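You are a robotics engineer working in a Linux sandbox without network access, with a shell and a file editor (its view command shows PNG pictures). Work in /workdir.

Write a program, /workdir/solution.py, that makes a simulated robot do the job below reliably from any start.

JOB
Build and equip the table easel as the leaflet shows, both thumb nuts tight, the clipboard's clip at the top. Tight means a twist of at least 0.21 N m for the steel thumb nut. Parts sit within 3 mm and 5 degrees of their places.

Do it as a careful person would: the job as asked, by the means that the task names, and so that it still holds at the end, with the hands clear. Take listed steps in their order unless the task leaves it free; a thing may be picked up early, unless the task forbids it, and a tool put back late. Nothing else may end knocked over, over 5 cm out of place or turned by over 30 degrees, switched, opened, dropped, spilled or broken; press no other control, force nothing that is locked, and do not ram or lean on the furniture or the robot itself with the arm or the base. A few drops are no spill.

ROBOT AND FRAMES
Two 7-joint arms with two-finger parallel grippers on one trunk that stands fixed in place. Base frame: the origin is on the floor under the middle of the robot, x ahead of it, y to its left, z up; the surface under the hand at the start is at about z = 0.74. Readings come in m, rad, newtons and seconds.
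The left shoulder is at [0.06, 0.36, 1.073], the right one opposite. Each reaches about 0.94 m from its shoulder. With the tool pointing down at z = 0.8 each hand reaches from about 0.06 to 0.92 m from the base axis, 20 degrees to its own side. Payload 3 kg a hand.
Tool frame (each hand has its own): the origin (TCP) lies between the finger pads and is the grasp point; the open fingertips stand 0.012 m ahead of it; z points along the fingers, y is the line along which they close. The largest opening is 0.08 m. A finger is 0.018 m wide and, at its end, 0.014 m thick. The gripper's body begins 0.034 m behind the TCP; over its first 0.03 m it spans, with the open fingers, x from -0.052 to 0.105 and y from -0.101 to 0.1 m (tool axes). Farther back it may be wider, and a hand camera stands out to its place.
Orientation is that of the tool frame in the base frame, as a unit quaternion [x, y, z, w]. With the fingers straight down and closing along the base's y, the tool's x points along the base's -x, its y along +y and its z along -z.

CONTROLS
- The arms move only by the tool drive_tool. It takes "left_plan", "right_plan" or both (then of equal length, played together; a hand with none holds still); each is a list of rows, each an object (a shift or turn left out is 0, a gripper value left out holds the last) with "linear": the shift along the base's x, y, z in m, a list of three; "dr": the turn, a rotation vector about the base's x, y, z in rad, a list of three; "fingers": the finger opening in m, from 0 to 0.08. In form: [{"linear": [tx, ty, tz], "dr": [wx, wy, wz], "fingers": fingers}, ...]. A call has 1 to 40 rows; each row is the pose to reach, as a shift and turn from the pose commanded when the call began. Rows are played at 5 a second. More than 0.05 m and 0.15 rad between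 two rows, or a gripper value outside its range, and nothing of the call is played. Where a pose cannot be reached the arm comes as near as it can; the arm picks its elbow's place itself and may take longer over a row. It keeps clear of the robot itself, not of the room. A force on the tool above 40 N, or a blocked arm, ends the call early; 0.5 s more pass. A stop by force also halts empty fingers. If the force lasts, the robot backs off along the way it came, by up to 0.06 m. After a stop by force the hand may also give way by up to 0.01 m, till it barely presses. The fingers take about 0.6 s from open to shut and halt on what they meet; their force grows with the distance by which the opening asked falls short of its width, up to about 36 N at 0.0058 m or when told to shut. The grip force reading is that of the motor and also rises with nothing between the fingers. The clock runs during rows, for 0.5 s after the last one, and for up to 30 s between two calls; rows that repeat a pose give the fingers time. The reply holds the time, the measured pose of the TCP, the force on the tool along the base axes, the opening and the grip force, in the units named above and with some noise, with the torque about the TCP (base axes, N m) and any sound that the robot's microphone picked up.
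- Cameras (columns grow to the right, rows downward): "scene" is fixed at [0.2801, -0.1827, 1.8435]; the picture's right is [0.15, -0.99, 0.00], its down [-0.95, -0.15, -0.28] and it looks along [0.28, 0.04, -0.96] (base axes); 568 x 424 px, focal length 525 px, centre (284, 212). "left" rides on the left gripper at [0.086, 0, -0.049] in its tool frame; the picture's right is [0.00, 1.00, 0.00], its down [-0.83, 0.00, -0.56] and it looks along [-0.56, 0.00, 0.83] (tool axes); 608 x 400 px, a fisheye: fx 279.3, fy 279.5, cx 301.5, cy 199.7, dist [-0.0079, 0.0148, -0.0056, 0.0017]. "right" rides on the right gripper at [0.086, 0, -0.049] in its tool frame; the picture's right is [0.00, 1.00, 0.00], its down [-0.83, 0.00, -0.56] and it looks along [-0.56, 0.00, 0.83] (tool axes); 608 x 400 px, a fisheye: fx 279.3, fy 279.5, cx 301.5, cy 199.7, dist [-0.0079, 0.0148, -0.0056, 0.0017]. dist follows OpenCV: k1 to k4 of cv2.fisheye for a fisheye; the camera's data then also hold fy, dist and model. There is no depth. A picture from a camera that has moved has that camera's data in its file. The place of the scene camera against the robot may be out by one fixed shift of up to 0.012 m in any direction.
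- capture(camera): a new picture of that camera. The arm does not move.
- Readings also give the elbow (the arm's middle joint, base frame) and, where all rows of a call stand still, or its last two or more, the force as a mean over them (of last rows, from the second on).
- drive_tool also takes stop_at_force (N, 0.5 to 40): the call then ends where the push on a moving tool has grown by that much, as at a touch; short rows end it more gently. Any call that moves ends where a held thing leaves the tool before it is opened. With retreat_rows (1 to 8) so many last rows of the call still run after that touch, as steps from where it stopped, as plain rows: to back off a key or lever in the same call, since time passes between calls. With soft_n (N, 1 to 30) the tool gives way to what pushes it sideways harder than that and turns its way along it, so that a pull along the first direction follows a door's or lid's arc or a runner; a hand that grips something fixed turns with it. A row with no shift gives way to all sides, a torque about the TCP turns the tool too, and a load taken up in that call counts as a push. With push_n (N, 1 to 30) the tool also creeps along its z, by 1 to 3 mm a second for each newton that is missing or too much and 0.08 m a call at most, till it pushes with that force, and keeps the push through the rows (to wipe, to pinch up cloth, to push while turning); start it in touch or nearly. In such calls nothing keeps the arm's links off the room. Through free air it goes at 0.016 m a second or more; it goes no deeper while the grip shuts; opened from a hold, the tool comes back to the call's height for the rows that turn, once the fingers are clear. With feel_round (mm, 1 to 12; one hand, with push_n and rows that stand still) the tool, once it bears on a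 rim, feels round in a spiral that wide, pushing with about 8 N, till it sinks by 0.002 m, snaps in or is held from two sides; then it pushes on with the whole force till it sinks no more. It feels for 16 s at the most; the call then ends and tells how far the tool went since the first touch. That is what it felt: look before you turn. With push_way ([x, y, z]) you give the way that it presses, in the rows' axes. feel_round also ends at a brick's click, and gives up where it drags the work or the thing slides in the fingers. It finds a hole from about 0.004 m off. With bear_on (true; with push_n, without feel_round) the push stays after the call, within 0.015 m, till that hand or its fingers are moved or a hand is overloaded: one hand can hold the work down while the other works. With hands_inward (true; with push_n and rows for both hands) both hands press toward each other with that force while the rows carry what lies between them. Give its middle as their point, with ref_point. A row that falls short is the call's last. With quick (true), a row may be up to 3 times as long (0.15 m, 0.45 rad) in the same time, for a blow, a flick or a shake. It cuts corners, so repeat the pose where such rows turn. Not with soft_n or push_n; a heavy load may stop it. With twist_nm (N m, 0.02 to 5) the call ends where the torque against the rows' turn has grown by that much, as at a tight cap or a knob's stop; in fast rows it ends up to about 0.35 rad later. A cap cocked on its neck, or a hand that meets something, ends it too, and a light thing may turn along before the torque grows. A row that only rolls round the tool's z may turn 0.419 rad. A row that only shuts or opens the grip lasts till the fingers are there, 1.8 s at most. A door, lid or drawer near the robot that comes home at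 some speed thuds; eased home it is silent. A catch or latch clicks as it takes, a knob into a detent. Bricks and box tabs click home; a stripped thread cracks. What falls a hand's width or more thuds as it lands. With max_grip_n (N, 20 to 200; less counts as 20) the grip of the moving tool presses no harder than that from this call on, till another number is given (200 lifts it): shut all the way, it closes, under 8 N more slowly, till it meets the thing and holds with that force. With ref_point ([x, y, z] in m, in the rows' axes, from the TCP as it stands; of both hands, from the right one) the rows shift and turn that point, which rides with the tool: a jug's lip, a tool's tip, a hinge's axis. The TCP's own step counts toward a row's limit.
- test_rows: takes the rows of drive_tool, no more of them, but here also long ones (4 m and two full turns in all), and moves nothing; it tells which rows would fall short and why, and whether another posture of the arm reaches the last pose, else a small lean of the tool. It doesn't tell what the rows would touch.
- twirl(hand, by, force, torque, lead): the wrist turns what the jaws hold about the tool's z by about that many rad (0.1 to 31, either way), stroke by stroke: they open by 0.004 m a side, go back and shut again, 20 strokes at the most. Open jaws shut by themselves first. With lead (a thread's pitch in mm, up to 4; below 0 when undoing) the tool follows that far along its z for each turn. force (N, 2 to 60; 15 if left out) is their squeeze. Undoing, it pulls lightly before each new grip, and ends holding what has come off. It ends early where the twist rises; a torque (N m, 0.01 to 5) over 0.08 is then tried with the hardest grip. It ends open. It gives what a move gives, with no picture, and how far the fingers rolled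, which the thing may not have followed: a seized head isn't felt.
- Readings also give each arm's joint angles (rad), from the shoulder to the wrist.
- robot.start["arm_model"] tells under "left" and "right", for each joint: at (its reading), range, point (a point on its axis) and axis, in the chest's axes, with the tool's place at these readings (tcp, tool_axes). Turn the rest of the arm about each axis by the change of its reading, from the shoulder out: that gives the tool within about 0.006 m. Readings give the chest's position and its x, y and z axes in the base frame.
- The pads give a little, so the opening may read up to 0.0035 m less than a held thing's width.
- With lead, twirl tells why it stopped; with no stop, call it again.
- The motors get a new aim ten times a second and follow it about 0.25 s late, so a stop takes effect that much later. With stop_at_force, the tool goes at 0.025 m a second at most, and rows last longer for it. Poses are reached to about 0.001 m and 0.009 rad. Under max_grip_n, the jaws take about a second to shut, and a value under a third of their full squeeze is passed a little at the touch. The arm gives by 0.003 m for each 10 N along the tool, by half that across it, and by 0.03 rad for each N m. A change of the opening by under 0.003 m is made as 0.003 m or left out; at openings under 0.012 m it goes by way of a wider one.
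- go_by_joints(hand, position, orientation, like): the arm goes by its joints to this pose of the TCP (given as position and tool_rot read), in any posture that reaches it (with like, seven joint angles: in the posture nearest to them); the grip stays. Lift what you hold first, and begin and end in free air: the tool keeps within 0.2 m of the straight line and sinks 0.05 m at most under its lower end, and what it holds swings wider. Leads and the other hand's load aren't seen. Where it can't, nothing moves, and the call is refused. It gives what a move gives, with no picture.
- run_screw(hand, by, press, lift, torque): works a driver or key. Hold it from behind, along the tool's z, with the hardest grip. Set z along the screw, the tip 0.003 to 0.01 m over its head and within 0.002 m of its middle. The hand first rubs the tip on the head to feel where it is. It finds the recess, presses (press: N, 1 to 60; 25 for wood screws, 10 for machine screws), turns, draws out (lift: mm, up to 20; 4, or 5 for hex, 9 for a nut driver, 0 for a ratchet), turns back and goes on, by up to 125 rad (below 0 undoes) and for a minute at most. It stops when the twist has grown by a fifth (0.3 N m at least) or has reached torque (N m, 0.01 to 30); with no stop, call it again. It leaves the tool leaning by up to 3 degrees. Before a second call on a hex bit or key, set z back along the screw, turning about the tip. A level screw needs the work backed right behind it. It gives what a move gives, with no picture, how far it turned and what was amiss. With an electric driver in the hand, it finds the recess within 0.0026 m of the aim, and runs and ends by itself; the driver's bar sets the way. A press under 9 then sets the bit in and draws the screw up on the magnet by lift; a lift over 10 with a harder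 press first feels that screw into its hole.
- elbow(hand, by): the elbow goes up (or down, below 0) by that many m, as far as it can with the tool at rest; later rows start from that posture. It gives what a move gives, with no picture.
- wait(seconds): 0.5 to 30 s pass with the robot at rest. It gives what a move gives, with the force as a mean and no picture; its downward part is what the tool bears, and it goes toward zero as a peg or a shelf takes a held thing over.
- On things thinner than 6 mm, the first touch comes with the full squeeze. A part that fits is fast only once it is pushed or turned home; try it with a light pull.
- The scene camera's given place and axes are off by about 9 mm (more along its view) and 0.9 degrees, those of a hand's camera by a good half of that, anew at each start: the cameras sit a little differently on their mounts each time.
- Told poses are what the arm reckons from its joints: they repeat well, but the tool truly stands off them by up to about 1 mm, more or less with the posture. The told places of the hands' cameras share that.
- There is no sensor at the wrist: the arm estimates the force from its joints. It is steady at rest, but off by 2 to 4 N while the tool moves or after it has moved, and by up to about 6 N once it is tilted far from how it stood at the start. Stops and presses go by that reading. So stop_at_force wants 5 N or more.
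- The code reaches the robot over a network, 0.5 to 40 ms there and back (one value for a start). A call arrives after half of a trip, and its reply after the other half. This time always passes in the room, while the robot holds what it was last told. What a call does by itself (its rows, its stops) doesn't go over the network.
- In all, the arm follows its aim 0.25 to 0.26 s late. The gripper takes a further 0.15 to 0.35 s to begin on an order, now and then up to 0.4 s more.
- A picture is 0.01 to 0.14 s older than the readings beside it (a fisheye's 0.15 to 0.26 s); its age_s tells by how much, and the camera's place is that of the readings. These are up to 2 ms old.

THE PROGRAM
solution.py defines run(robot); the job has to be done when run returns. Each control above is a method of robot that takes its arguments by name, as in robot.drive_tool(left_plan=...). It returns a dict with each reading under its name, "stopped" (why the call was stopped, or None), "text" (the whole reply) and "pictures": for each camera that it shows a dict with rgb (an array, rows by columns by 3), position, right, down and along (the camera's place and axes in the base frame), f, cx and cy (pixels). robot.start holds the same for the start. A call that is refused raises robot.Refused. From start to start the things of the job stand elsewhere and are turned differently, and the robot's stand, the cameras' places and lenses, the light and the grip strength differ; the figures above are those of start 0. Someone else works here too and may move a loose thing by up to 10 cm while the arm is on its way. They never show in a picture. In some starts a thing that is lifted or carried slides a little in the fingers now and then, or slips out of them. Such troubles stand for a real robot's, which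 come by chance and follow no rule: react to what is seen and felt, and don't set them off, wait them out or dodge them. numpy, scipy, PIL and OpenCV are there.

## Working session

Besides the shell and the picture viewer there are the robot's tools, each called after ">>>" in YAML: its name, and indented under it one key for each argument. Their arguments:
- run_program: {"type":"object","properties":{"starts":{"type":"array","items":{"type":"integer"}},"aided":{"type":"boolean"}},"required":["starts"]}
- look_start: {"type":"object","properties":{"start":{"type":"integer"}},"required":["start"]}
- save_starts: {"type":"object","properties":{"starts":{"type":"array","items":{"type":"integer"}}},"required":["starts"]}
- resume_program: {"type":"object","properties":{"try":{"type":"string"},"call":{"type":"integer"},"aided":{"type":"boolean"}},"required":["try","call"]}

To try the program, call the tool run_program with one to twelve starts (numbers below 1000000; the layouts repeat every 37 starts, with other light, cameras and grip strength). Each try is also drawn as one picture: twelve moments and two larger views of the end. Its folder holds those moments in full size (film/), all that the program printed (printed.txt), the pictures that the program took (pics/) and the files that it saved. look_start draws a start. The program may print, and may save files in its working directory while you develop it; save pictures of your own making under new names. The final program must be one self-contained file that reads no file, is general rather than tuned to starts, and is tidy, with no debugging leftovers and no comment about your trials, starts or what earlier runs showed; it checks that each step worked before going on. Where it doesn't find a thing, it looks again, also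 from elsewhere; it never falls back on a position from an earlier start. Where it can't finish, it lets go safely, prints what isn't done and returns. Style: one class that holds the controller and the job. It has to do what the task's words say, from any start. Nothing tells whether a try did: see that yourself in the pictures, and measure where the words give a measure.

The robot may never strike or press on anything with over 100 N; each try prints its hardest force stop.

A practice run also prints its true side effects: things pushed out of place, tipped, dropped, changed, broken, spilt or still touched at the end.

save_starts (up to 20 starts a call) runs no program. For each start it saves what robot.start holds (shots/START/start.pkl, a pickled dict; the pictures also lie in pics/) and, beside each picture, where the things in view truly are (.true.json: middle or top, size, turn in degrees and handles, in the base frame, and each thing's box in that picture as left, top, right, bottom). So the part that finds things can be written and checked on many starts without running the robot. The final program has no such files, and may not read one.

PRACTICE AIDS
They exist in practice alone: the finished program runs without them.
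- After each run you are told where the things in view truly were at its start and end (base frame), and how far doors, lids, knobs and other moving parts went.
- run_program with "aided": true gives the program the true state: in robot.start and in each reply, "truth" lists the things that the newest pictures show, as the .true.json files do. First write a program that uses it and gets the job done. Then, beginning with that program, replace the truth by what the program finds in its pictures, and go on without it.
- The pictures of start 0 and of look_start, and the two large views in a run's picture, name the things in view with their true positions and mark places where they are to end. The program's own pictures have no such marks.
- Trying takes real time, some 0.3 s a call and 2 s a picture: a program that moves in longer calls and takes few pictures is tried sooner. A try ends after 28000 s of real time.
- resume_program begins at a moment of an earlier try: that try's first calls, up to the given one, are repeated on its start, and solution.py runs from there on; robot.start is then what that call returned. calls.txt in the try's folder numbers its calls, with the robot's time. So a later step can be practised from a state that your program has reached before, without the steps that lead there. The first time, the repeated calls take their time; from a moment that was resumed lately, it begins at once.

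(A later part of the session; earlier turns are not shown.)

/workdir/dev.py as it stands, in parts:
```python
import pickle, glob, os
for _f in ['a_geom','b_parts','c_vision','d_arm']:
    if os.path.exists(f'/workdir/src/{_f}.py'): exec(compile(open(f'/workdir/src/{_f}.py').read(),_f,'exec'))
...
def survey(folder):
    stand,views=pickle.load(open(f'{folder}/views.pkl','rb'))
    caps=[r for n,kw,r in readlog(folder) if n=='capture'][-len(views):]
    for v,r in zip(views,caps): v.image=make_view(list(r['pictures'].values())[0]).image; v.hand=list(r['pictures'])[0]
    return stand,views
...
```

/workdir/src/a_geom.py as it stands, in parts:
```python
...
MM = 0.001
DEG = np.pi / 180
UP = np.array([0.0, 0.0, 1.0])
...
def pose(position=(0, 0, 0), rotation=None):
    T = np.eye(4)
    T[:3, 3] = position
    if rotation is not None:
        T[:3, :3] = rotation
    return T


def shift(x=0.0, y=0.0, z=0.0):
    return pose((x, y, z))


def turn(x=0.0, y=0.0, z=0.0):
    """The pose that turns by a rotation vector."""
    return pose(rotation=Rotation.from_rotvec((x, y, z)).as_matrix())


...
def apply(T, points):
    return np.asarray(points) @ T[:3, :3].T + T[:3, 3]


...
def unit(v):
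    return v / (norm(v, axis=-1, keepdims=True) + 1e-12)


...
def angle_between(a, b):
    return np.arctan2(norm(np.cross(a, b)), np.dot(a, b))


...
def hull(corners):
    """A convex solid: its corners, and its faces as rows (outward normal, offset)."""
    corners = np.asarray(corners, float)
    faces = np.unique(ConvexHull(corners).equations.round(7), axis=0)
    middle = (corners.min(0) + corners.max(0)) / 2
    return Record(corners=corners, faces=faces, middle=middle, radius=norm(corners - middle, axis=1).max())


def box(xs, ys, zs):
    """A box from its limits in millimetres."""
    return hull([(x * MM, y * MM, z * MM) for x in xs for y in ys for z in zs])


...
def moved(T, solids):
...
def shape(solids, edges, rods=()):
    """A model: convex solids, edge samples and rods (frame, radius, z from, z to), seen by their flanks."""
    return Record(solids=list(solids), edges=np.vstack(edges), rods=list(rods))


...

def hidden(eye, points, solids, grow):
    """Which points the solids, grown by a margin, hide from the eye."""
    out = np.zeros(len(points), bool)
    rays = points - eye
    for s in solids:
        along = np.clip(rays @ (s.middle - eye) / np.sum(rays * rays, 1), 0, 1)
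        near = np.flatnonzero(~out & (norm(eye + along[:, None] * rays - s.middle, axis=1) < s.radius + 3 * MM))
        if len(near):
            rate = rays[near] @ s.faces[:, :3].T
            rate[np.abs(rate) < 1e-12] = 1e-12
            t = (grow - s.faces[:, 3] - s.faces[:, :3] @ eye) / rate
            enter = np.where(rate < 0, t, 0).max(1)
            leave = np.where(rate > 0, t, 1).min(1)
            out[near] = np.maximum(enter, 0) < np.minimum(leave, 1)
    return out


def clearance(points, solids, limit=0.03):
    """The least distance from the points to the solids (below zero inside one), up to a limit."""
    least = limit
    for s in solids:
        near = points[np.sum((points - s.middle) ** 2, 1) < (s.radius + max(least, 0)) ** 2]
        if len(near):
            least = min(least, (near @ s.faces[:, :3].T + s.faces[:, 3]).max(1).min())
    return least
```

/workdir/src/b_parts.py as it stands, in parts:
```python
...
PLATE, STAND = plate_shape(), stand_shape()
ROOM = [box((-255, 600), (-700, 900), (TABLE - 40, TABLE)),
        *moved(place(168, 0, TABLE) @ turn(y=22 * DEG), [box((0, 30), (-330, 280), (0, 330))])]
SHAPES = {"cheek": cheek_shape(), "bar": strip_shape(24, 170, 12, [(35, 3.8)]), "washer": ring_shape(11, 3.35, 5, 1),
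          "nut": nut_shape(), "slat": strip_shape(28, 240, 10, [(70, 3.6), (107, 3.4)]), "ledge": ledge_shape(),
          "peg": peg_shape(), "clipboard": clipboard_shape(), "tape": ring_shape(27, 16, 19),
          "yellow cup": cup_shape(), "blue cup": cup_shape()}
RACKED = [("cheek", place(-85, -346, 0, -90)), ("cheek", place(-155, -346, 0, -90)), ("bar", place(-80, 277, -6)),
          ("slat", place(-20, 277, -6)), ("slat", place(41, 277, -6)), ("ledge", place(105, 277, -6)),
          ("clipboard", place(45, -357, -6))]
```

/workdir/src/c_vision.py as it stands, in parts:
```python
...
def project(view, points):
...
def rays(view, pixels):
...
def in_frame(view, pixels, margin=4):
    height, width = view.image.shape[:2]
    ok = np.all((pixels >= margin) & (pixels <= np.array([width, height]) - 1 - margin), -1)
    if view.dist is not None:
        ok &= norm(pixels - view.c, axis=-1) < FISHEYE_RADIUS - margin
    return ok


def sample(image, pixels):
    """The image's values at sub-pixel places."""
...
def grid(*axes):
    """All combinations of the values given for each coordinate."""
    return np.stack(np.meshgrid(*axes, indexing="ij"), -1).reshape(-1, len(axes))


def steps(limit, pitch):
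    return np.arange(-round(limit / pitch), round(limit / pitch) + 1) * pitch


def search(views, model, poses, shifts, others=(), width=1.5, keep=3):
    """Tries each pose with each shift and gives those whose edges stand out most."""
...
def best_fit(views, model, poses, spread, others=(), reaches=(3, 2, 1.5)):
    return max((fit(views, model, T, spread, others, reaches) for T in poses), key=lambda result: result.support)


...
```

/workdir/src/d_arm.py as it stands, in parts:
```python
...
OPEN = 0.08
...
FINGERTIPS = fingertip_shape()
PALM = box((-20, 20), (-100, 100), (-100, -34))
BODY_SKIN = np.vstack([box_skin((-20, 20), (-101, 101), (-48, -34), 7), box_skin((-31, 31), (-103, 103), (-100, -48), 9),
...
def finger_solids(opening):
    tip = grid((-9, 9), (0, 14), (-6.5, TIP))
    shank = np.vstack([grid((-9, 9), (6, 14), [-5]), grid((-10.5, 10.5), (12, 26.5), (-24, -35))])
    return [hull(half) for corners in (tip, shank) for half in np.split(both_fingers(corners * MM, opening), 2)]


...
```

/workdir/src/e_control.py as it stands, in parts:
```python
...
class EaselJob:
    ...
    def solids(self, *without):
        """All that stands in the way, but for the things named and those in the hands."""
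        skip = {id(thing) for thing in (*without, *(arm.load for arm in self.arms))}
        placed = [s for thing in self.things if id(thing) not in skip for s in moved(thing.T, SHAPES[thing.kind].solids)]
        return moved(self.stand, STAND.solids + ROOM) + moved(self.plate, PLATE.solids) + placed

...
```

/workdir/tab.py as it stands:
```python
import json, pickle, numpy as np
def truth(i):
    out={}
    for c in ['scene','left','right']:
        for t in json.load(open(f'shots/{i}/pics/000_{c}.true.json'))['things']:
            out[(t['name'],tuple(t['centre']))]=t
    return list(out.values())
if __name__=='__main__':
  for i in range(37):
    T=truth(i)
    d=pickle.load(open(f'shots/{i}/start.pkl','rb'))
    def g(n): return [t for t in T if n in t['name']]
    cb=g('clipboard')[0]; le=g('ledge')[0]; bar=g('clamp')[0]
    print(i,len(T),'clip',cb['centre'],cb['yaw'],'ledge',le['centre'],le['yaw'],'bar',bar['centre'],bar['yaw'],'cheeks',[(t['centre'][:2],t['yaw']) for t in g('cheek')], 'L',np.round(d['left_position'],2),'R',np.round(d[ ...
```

View /workdir/v/m1.png

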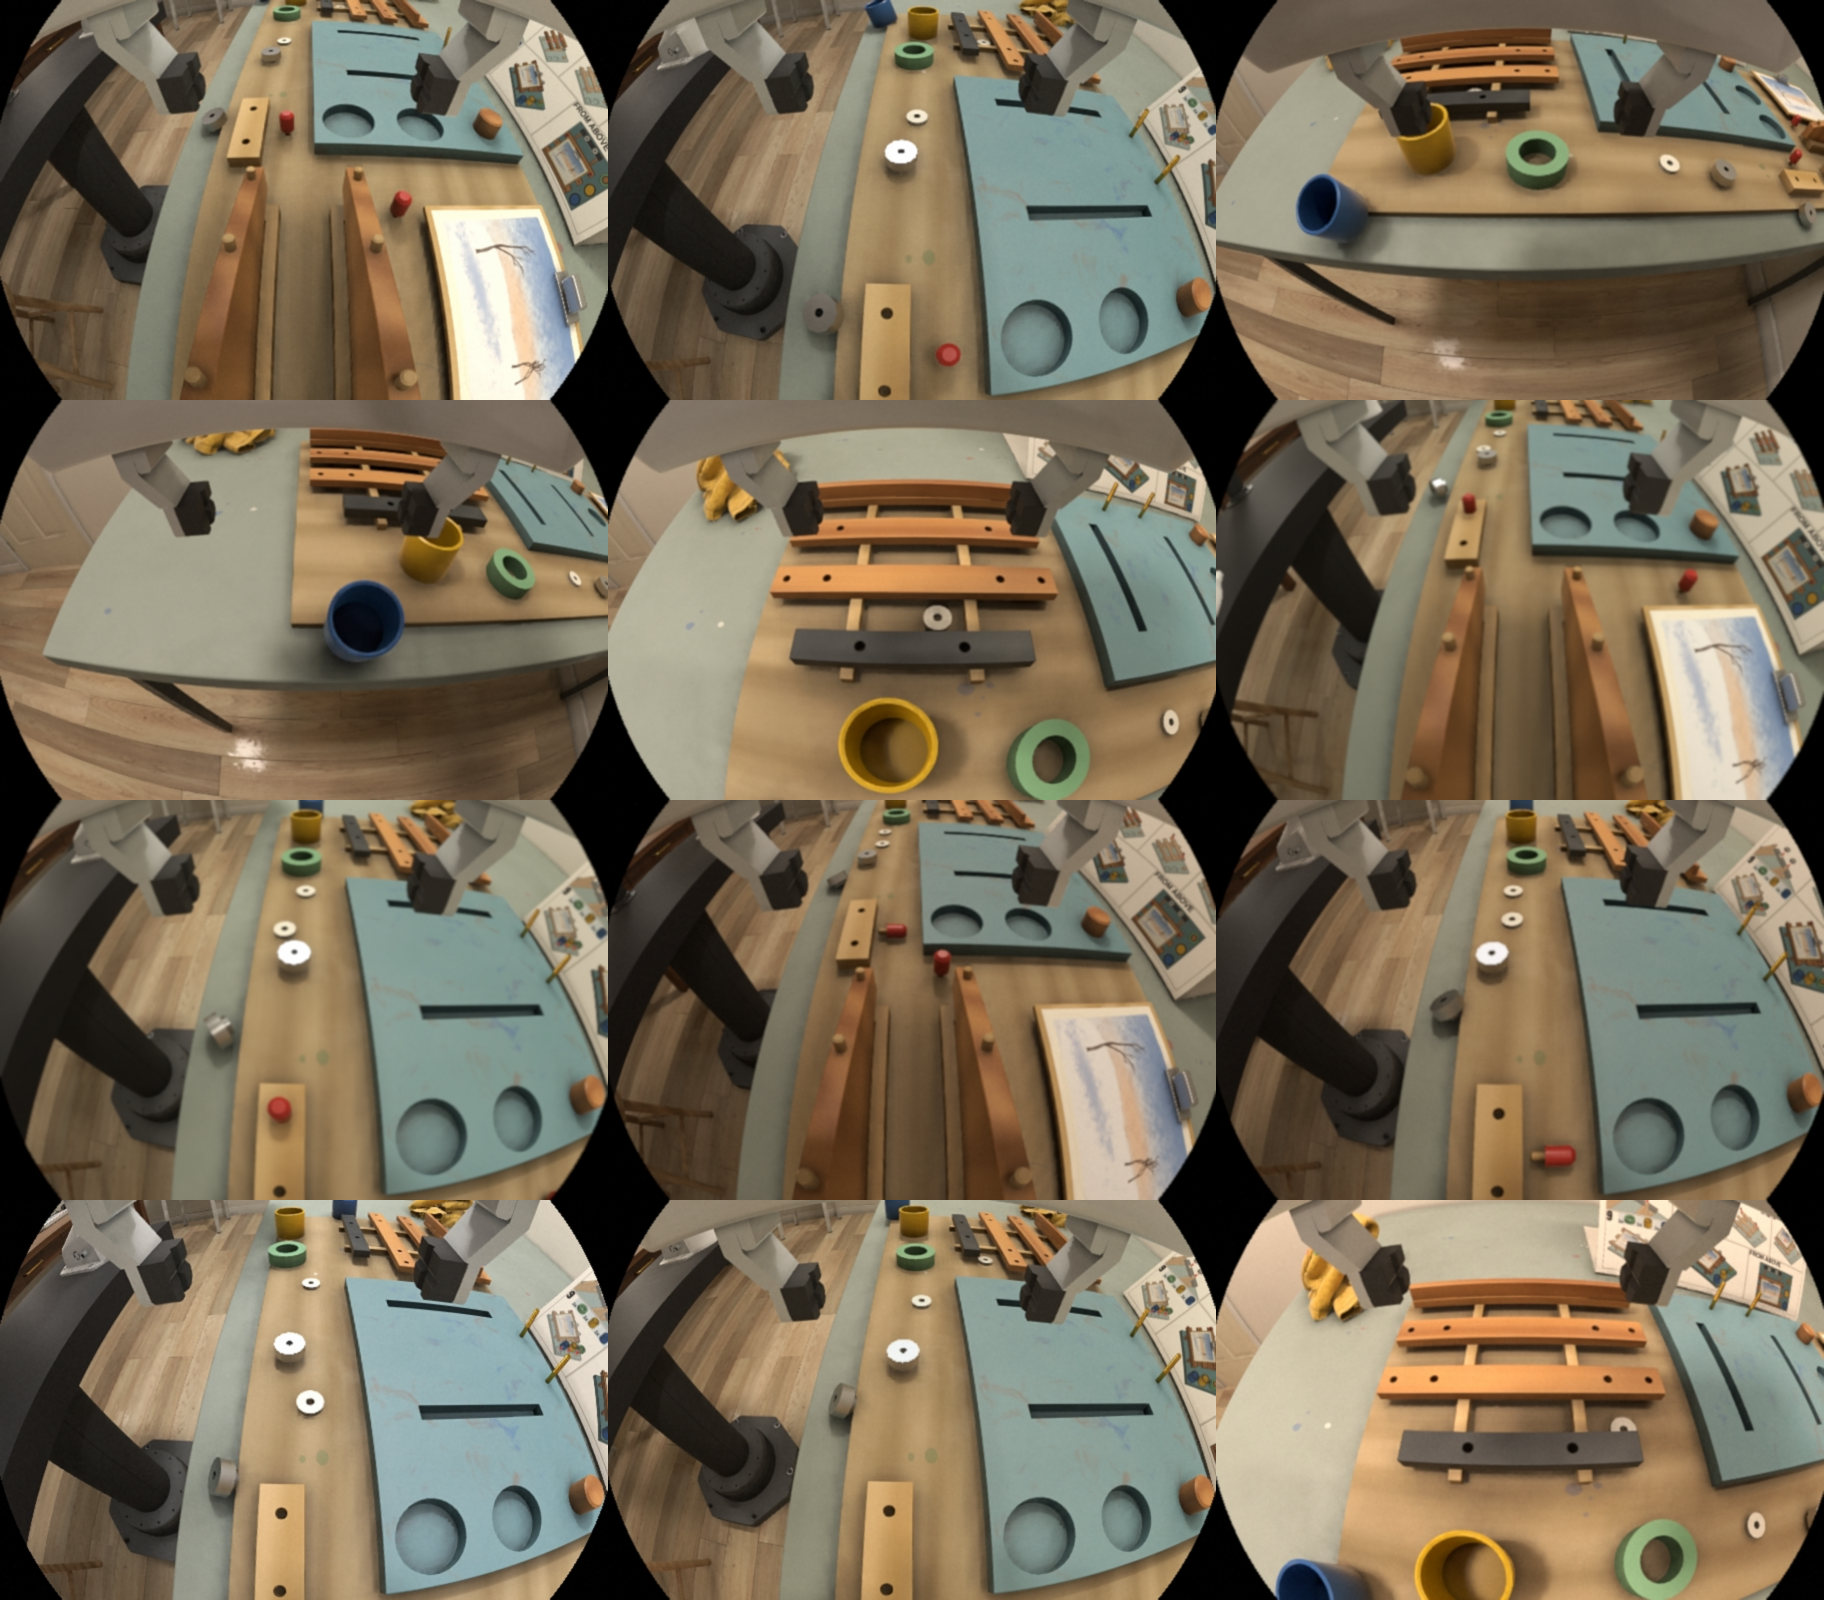

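```bash
cd /workdir; python - <<'E'
s=open('src/a_geom.py').read()
i=s.index('def hidden('); j=s.index('def clearance(')
s=s[:i]+'''def first_hit(eye, ways, solids, grow=0.0):
    """How far each ray from the eye goes till it meets one of the solids, grown by a margin, and which one."""
    depth, index = np.full(len(ways), np.inf), np.full(len(ways), -1)
    for i, s in enumerate(solids):
        towards = s.middle - eye
        near = np.flatnonzero(towards @ towards - np.maximum(ways @ towards, 0) ** 2 < (s.radius + 3 * MM) ** 2)
        if len(near):
            rate = s.faces[:, :3] @ ways[near].T
            rate[np.abs(rate) < 1e-12] = 1e-12
            t = (grow - s.faces[:, 3] - s.faces[:, :3] @ eye)[:, None] / rate
            enter = np.where(rate < 0, t, 0).max(0).clip(0)
            met = enter < np.minimum(np.where(rate > 0, t, np.inf).min(0), depth[near])
            depth[near[met]], index[near[met]] = enter[met], i
    return depth, index


def hidden(eye, points, solids, grow):
    """Which points the solids, grown by a margin, hide from the eye."""
    return first_hit(eye, unit(points - eye), solids, grow)[0] < norm(points - eye, axis=1)


'''+s[j:]
open('src/a_geom.py','w').write(s)
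s=open('src/d_arm.py').read()
s=s.replace("PALM = box((-20, 20), (-100, 100), (-100, -34))","PALM = hull(np.vstack([grid((-20, 20), (-101, 101), [-34]), grid((-28, 28), (-103, 103), (-48, -100))]) * MM)")
open('src/d_arm.py','w').write(s)
E
cat > t3.py <<'E'
from dev import *
from tab import truth
import time
NAMES={'washer':'washer','nut':'nut','peg':'peg','tape':'tape','yellow':'yellow cup','blue':'blue cup'}
def loose(i):
    out=[]
    for t in truth(i):
        for k,kind in NAMES.items():
            if k in t['name']: out.append((kind,np.array(t['centre']),t['tilt']))
    return out
FOLDERS=['009_start1']+[f'010_start{i}' for i in (3,9,11,13,15,16,17,21,25,31)]
if __name__=='__main__':
  pts={}
  for f in FOLDERS:
    i=int(f.split('start')[1]); st,vs=survey('runs/'+f)
    S=moved(st,STAND.solids+ROOM+PLATE.solids); names=['mat','block','rail','rail']+['holder']*4+['table','leaflet','plate','post','stud','stud']
    for k,T in RACKED: S+=moved(st@T,SHAPES[k].solids); names+=[k]*len(SHAPES[k].solids)
    for k,c,tilt in loose(i):
        h={'washer':5,'nut':16,'peg':28,'tape':19}.get(k,46)
        S+=moved(pose(c-[0,0,h/2000]),SHAPES[k].solids[:1]); names.append(k+('T' if tilt>10 else ''))
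    for v in vs[:6]:
        px=grid(np.arange(0,400,2),np.arange(0,608,2))[:,::-1]; t=time.time()
        d,ix=first_hit(v.T[:3,3],rays(v,px),S+v.blinds+moved(v.tool,[PALM])); t=time.time()-t
        ok=in_frame(v,px)&(d<0.42)&(ix>=0)&(ix<len(S))
        col=np.log(sample(v.image,px)+8); ch=np.c_[col[:,0]-col[:,1],col[:,2]-col[:,1],col[:,1]]
        nm=np.array(names+['']*9)[ix]; ref=np.median(ch[ok&(nm=='mat')],0)
        for n in set(nm[ok]):
            if (ok&(nm==n)).sum()>12: pts.setdefault(n,[]).append(np.median(ch[ok&(nm==n)],0)-ref)
        pts.setdefault('abs mat',[]).append(ref)
  print(t)
  for n,p in sorted(pts.items()): print(f'{n:12s}',len(p),np.percentile(p,5,0),np.median(p,0),np.percentile(p,95,0))
E
python t3.py
```

```text
0.029328107833862305
abs mat      66 [ 0.14 -0.37  4.46] [ 0.19 -0.34  4.75] [ 0.24 -0.25  5.04]
bar          54 [-0.15  0.09 -1.16] [-0.13  0.23 -0.62] [-0.05  0.25 -0.33]
block        31 [ 0.03 -0.12 -0.23] [ 0.05 -0.1   0.12] [ 0.07 -0.07  0.36]
blue cup     22 [-0.57  0.52 -0.98] [-0.5   0.66 -0.86] [-0.35  0.72 -0.59]
blue cupT    10 [-0.49  0.54 -1.42] [-0.44  0.59 -0.8 ] [-0.39  0.68 -0.65]
cheek        11 [ 0.18 -0.24 -0.51] [ 0.19 -0.17 -0.39] [ 0.22 -0.16 -0.36]
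clipboard    11 [-0.18  0.24  0.5 ] [-0.14  0.25  0.58] [-0.13  0.28  0.61]
holder       11 [ 0.04 -0.11 -0.4 ] [ 0.05 -0.05 -0.2 ] [ 0.07 -0.05 -0.15]
leaflet      44 [-0.19  0.18  0.1 ] [-0.13  0.19  0.27] [-0.11  0.2   0.55]
ledge        27 [ 0.22 -0.3  -0.72] [ 0.24 -0.27 -0.54] [ 0.26 -0.23 -0.35]
mat          66 [0. 0. 0.] [0. 0. 0.] [0. 0. 0.]
nut          34 [-0.18  0.07 -0.19] [-0.1   0.18  0.07] [-0.05  0.32  0.7 ]
nutT         19 [-0.14  0.17 -0.43] [-0.12  0.18 -0.21] [-0.09  0.21  0.12]
peg          17 [ 0.61 -0.02 -1.1 ] [ 0.69  0.01 -0.97] [ 0.84  0.09 -0.76]
pegT         2 [ 0.36  0.02 -0.68] [ 0.49  0.06 -0.39] [ 0.61  0.09 -0.1 ]
plate        66 [-0.36  0.25 -0.34] [-0.34  0.28  0.14] [-0.31  0.3   0.36]
post         21 [ 0.13 -0.11 -0.74] [ 0.14 -0.09 -0.55] [ 0.15 -0.06 -0.38]
rail         44 [ 0.02 -0.07 -0.44] [ 0.04 -0.06 -0.1 ] [ 0.05 -0.04  0.13]
slat         55 [ 0.14 -0.19 -0.42] [ 0.17 -0.17 -0.07] [ 0.2  -0.09  0.18]
stud         23 [-0.04 -0.38 -0.27] [-0.01 -0.23 -0.15] [ 0.02 -0.13  0.02]
table        66 [-0.19  0.18 -0.1 ] [-0.18  0.19  0.2 ] [-0.17  0.21  0.58]
tape         43 [-0.4  -0.08 -0.54] [-0.39 -0.01 -0.21] [-0.36  0.02  0.27]
washer       49 [-0.14  0.16  0.22] [-0.11  0.19  0.42] [-0.09  0.21  0.53]
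yellow cup   32 [ 0.07 -1.06 -0.69] [ 0.11 -0.86 -0.48] [ 0.14 -0.63 -0.09]
```

```bash
cd /workdir; cat > src/c_vision2.py <<'E'
# ---------------------------------------------------------------- loose parts

# Colours as log(red / green) and log(blue / green) against the mat's, and how far they may stray.
TINTS = {"washer": (-0.11, 0.19, 0.1), "nut": (-0.11, 0.19, 0.14), "peg": (0.68, 0.02, 0.36), "tape": (-0.39, -0.02, 0.15),
         "yellow cup": (0.11, -0.9, 0.42), "blue cup": (-0.5, 0.66, 0.3)}
ROUND = set(TINTS)


def middle_of(kind):
    corners = np.vstack([s.corners for s in SHAPES[kind].solids])
    return (corners.min(0) + corners.max(0)) / 2


def floor_under(point, solids):
    return point[2] + 0.2 - first_hit(point + 0.2 * UP, -UP[None], solids)[0][0]


def strange_patches(view, solids, kinds):
    """Patches that have the colour of one of the kinds and not that of the solid which should be seen there.

    The first solid is the mat.
    """
    height, width = view.image.shape[:2]
    pixels = grid(np.arange(0, height, 2), np.arange(0, width, 2))[:, ::-1]
    ways = rays(view, pixels)
    depth, index = first_hit(view.T[:3, 3], ways, solids)
    valid = in_frame(view, pixels) & (depth < 0.45) & np.isinf(first_hit(view.T[:3, 3], ways, view.blinds, 2 * MM)[0])
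    red, green, blue = np.log(view.image[::2, ::2] + 8).transpose(2, 0, 1)
    glare = green - cv2.medianBlur((green * 40).astype(np.uint8), 31) / 40
    colours = np.stack([red - green, blue - green, 0.2 * glare], -1).reshape(-1, 3)
    mat = valid & (index == 0)
    colours[:, :2] -= np.median(colours[mat, :2], 0) if mat.sum() > 500 else (0.19, -0.34)
    strange = np.zeros(len(pixels), np.float32)
    for i in np.unique(index[valid]):
        here = valid & (index == i)
        strange[here] = norm(colours[here] - np.median(colours[here], 0), axis=1)
    strange = cv2.morphologyEx(strange.reshape(green.shape), cv2.MORPH_OPEN, np.ones((3, 3))).ravel() > 0.06
    patches = []
    for kind in kinds:
        mask = strange & (norm(colours[:, :2] - TINTS[kind][:2], axis=1) < TINTS[kind][2])
        mask = cv2.morphologyEx(mask.reshape(green.shape).astype(np.uint8), cv2.MORPH_CLOSE, np.ones((3, 3)))
        count, labels = cv2.connectedComponents(mask)
        usual = (SHAPES[kind].solids[0].radius * 1.4) ** 2
        for label in range(1, count):
            here = (labels.ravel() == label) & valid
            area = np.sum((2 * depth[here] / view.f[0]) ** 2)
            if 0.2 < area / usual < 6:
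                way = unit(ways[here].mean(0))
                level = np.median(view.T[2, 3] + depth[here] * ways[here, 2]) + min(middle_of(kind)[2], 20 * MM)
                spot = view.T[:3, 3] + way * (level - view.T[2, 3]) / min(way[2], -0.1)
                patches.append(Record(kind=kind, spot=spot, view=view, odds=abs(np.log(area / usual)) + 3 * np.median(depth[here])))
    return patches


def resting(kind, rotation, spot, floor):
    """The pose of a part that is turned so, has its middle over the spot and touches the floor."""
    T = pose(spot) @ rotation @ pose(-middle_of(kind))
    return shift(z=floor - min(apply(T, s.corners)[:, 2].min() for s in SHAPES[kind].solids)) @ T


def identify(kind, spot, views, solids, span=12 * MM):
    """The pose of a round part near a spot: upright, unless it fits clearly better at a tilt."""
    model, near = SHAPES[kind], [s for s in solids if clearance(spot[None], [s], 0.1) < 0.1]
    floors = {round(floor_under(spot + offset, near), 3) for offset in grid(*[steps(span, span)] * 2, [0])}
    floors = [z for z in floors if abs(z - spot[2]) < 0.05]
    if not floors:
        return Record(T=pose(spot), support=0.0, count=0)
    shifts = grid(*[steps(span, span / 8)] * 2, [0])
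    stands = floors + [z - 9 * MM for z in floors if kind == "peg"]
    poses = search(views, model, [resting(kind, np.eye(4), spot, z) for z in stands], shifts, near)
    upright = best_fit(views, model, poses, (3, 3, 1, 0.5, 0.5, 0), near)
    if upright.support > 0.9:
        return upright
    tilts = [turn(z=a) @ turn(y=tilt) for tilt in np.array([15, 35, 55, 72, 90, 125]) * DEG
             for a in np.linspace(0, 2 * np.pi, int(4 + 12 * np.sin(tilt)), endpoint=False)] + [turn(y=np.pi)]
    shifts = grid(*[steps(span, span / 4)] * 2, steps(3 * MM, 3 * MM))
    poses = search(views, model, [resting(kind, R, spot, min(floors)) for R in tilts], shifts, near, width=2, keep=5)
    tilted = best_fit(views, model, poses + [upright.T], (4, 4, 4, 12, 12, 0), near, (4, 3, 2, 1.5))
    return tilted if tilted.support > upright.support + 0.06 else upright
E
sed -i "s/'c_vision','d_arm'/'c_vision','c_vision2','d_arm'/" dev.py
cat > t4.py <<'E'
from t3 import *
import sys
for f in FOLDERS:
    i=int(f.split('start')[1]); st,vs=survey('runs/'+f); t0=time.time()
    S=moved(st,STAND.solids+ROOM+PLATE.solids)
    for k,T in RACKED: S+=moved(st@T,SHAPES[k].solids)
    for v in vs: v.blinds=moved(v.tool,finger_solids(OPEN)+[PALM])
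    P=[p for v in vs[:6] for p in strange_patches(v,S,ROUND)]
    tr=loose(i); print(f,len(P),time.time()-t0)
    seen=[]
    for p in sorted(P,key=lambda p:p.odds):
        if any(k==p.kind and norm(s-p.spot)<0.008 for k,s in seen): continue
        seen.append((p.kind,p.spot))
        use=sorted([v for v in vs[:6] if in_frame(v,project(v,p.spot),12) and not hidden(v.T[:3,3],p.spot[None],v.blinds,0)[0] and norm(v.T[:3,3]-p.spot)<0.42],key=lambda v:norm(v.T[:3,3]-p.spot))[:3]
        if not use: continue
        t=time.time(); r=identify(p.kind,p.spot,use,S); c=apply(r.T,middle_of(p.kind))
        k,cc,tilt=min(tr,key=lambda x:norm(x[1]-c)); good=k==p.kind and norm(cc-c)<0.012
        print('  ','OK ' if good else '-- ',f'{p.kind:10s} odds {p.odds:.2f} sup {r.support:.2f} n {r.count:.0f} views {len(use)} tilt {np.degrees(angle_between(r.T[:3,2],UP)):.0f}',(k,tilt,(c-cc)*1000) if norm(cc-c)<0.02 else apply(inv(st),c)*1000,f'{time.time()-t:.1f}s')
E
python t4.py > o4.txt 2>&1; head -70 o4.txt; grep -c OK o4.txt
```

```text
009_start1 150 0.4057040214538574
   --  washer     odds 0.73 sup 0.58 n 7 views 2 tilt 116 [-86.46 349.5   -7.53] 0.2s
   OK  yellow cup odds 0.74 sup 0.87 n 176 views 3 tilt 1 ('yellow cup', 0, array([ 0.63,  0.31, -1.12])) 0.7s
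   OK  peg        odds 0.78 sup 0.92 n 71 views 2 tilt 0 ('peg', 0, array([ 0.23,  0.63, -0.75])) 0.0s
   OK  peg        odds 0.79 sup 0.89 n 33 views 1 tilt 0 ('peg', 0, array([ 0.7 ,  1.34, -1.08])) 0.2s
   --  nut        odds 0.81 sup 0.46 n 52 views 3 tilt 165 ('washer', 0, array([0.8 , 3.06, 0.8 ])) 0.7s
   --  washer     odds 0.89 sup 0.56 n 51 views 2 tilt 89 [-115.59 -157.15    0.08] 0.3s
   OK  blue cup   odds 0.90 sup 0.89 n 214 views 2 tilt 18 ('blue cup', 19, array([ 0.92, -0.19, -1.77])) 0.7s
   --  washer     odds 0.94 sup 0.99 n 41 views 1 tilt 41 [  95.95 -355.7     3.07] 0.2s
   --  washer     odds 0.96 sup 0.49 n 47 views 2 tilt 73 [-240.6   362.15   -9.92] 0.4s
   --  nut        odds 0.98 sup 0.41 n 22 views 2 tilt 53 [-79.86 349.88  -0.25] 0.3s
   --  nut        odds 1.01 sup 0.40 n 55 views 3 tilt 166 ('washer', 0, array([-1.92,  3.02,  1.03])) 0.8s
   OK  tape       odds 1.03 sup 0.95 n 169 views 3 tilt 0 ('tape', 0, array([ 0.55, -0.09, -0.72])) 0.0s
   OK  blue cup   odds 1.03 sup 0.88 n 211 views 2 tilt 18 ('blue cup', 19, array([ 0.84, -0.22, -1.74])) 0.7s
   --  nut        odds 1.06 sup 0.35 n 40 views 2 tilt 60 [-220.26  263.6   -14.96] 0.6s
   --  nut        odds 1.12 sup 0.41 n 12 views 3 tilt 0 [-78.89 111.27  -8.52] 0.7s
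   OK  washer     odds 1.12 sup 0.94 n 151 views 3 tilt 0 ('washer', 0, array([ 0.78,  0.16, -0.08])) 0.0s
   OK  nut        odds 1.12 sup 0.86 n 178 views 3 tilt 0 ('nut', 0, array([ 0.06,  0.13, -0.13])) 0.8s
   OK  yellow cup odds 1.18 sup 0.87 n 176 views 3 tilt 1 ('yellow cup', 0, array([ 0.63,  0.31, -1.12])) 0.8s
   OK  washer     odds 1.19 sup 1.00 n 104 views 3 tilt 0 ('washer', 0, array([ 0.46,  0.22, -0.28])) 0.0s
   OK  nut        odds 1.22 sup 0.83 n 168 views 3 tilt 15 ('nut', 14, array([ 0.68, -0.15, -0.31])) 0.8s
   --  washer     odds 1.22 sup 0.60 n 16 views 3 tilt 70 [-41.19 121.15 -10.98] 0.5s
   OK  yellow cup odds 1.22 sup 0.87 n 176 views 3 tilt 1 ('yellow cup', 0, array([ 0.62,  0.32, -1.12])) 0.9s
   OK  nut        odds 1.23 sup 0.84 n 113 views 2 tilt 0 ('nut', 0, array([ 0.02,  0.18, -0.16])) 0.5s
   --  washer     odds 1.25 sup 0.57 n 9 views 3 tilt 89 [-87.09 270.48  -9.23] 0.5s
   --  washer     odds 1.28 sup 0.56 n 56 views 2 tilt 46 [109.46 506.37 -18.57] 0.5s
   --  nut        odds 1.30 sup 0.49 n 28 views 3 tilt 74 [-77.77 198.76  -4.8 ] 0.7s
   --  nut        odds 1.31 sup 0.48 n 32 views 1 tilt 60 [ -31.09 -336.34    3.05] 0.3s
   --  peg        odds 1.31 sup 0.57 n 25 views 3 tilt 72 [ 30.73 272.58  -9.58] 0.6s
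   --  nut        odds 1.31 sup 0.40 n 27 views 3 tilt 35 [ 60.57 122.45 -10.18] 0.7s
   OK  washer     odds 1.32 sup 1.00 n 104 views 3 tilt 0 ('washer', 0, array([ 0.46,  0.22, -0.29])) 0.0s
   --  nut        odds 1.35 sup 0.38 n 21 views 2 tilt 93 [159.71 125.83 -13.09] 0.5s
   --  washer     odds 1.36 sup 0.49 n 32 views 2 tilt 87 [-193.62  376.29  -13.97] 0.5s
   --  washer     odds 1.41 sup 1.00 n 4 views 2 tilt 0 [136.64 267.54 -23.26] 0.0s
   --  washer     odds 1.42 sup 0.45 n 44 views 2 tilt 67 ('nut', 0, array([-2.41,  7.73, -0.37])) 0.5s
   --  nut        odds 1.44 sup 0.33 n 43 views 2 tilt 71 [-227.28  382.34  -13.69] 0.5s
   --  nut        odds 1.45 sup 0.58 n 20 views 3 tilt 171 [-104.21 -106.25  -12.85] 0.8s
   --  washer     odds 1.46 sup 0.62 n 47 views 3 tilt 77 [-113.34   85.79   -9.57] 0.6s
   --  washer     odds 1.46 sup 1.00 n 3 views 2 tilt 135 [142.74 320.05 -19.35] 0.3s
   --  nut        odds 1.48 sup 0.78 n 39 views 1 tilt 46 [  94.32 -358.59    8.45] 0.3s
   --  nut        odds 1.48 sup 0.61 n 53 views 2 tilt 50 [120.61 492.67 -21.52] 0.5s
   --  nut        odds 1.50 sup 0.50 n 16 views 2 tilt 54 [-85.27 340.17 -13.34] 0.5s
   --  washer     odds 1.50 sup 1.00 n 8 views 2 tilt 155 [-198.72  240.93  -18.83] 0.4s
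   --  washer     odds 1.53 sup 0.50 n 44 views 3 tilt 177 ('nut', 0, array([  2.01, -11.38,  -9.77])) 0.7s
   --  yellow cup odds 1.53 sup 0.78 n 43 views 1 tilt 124 [171.07 485.78   9.13] 0.3s
   --  nut        odds 1.53 sup 0.89 n 38 views 1 tilt 47 [  45.99 -202.34   -6.18] 0.3s
   --  washer     odds 1.62 sup 1.00 n 4 views 2 tilt 55 [180.44 125.22 -17.79] 0.2s
   --  washer     odds 1.63 sup 0.50 n 26 views 3 tilt 122 [-89.86 230.73  -9.17] 0.6s
   --  nut        odds 1.64 sup 0.51 n 63 views 2 tilt 49 [106.32 499.82 -18.61] 0.6s
   --  nut        odds 1.64 sup 0.58 n 17 views 2 tilt 32 [-81.58 268.41 -11.89] 0.6s
   --  washer     odds 1.65 sup 0.44 n 44 views 2 tilt 67 ('nut', 0, array([-2.48,  7.63, -0.21])) 0.5s
   --  washer     odds 1.66 sup 1.00 n 10 views 3 tilt 0 [-101.99  -25.31  -14.66] 0.0s
   --  washer     odds 1.70 sup 1.00 n 2 views 3 tilt 124 [-78.81 204.66 -11.18] 0.3s
   --  nut        odds 1.72 sup 0.58 n 19 views 3 tilt 0 [-101.08  110.79   -8.66] 0.6s
   --  washer     odds 1.75 sup 0.49 n 41 views 3 tilt 170 ('nut', 14, array([ -5.74,  -5.66, -10.79])) 0.7s
   --  washer     odds 1.75 sup 0.43 n 50 views 3 tilt 36 [-94.47 227.15  -7.69] 0.7s
   --  washer     odds 1.76 sup 0.61 n 23 views 1 tilt 67 [ -26.48 -350.97   -5.09] 0.2s
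   --  nut        odds 1.77 sup 0.39 n 58 views 3 tilt 135 ('washer', 0, array([ 1.27, -0.36,  9.7 ])) 0.8s
   --  nut        odds 1.79 sup 0.69 n 11 views 3 tilt 17 [-49.8  111.65 -11.65] 0.6s
   --  nut        odds 1.79 sup 0.37 n 22 views 2 tilt 140 [ -70.97 -173.64   -2.43] 0.4s
   --  washer     odds 1.83 sup 0.79 n 19 views 1 tilt 24 [ 173.93 -185.58  -16.45] 0.1s
   --  nut        odds 1.83 sup 0.34 n 47 views 2 tilt 74 [-202.89  371.08   -1.66] 0.6s
   --  blue cup   odds 1.84 sup 0.51 n 44 views 1 tilt 46 [  85.18 -350.3    37.02] 0.3s
   --  washer     odds 1.86 sup 0.59 n 31 views 1 tilt 128 [259.   496.05 -16.57] 0.2s
   --  washer     odds 1.86 sup 0.60 n 26 views 3 tilt 9 [-106.11  -91.61  -13.48] 0.6s
   --  nut        odds 1.88 sup 0.48 n 11 views 2 tilt 43 [134.29 272.97 -20.  ] 0.4s
   --  nut        odds 1.88 sup 1.00 n 1 views 2 tilt 119 [132.37 318.72 -14.55] 0.4s
   --  washer     odds 1.91 sup 1.00 n 2 views 2 tilt 91 [-83.6  323.39  -8.14] 0.3s
   --  washer     odds 1.91 sup 0.59 n 57 views 2 tilt 50 [119.61 495.92 -16.11] 0.4s
   --  nut        odds 1.96 sup 0.57 n 31 views 1 tilt 0 [179.25  33.9   11.4 ] 0.3s
156
```

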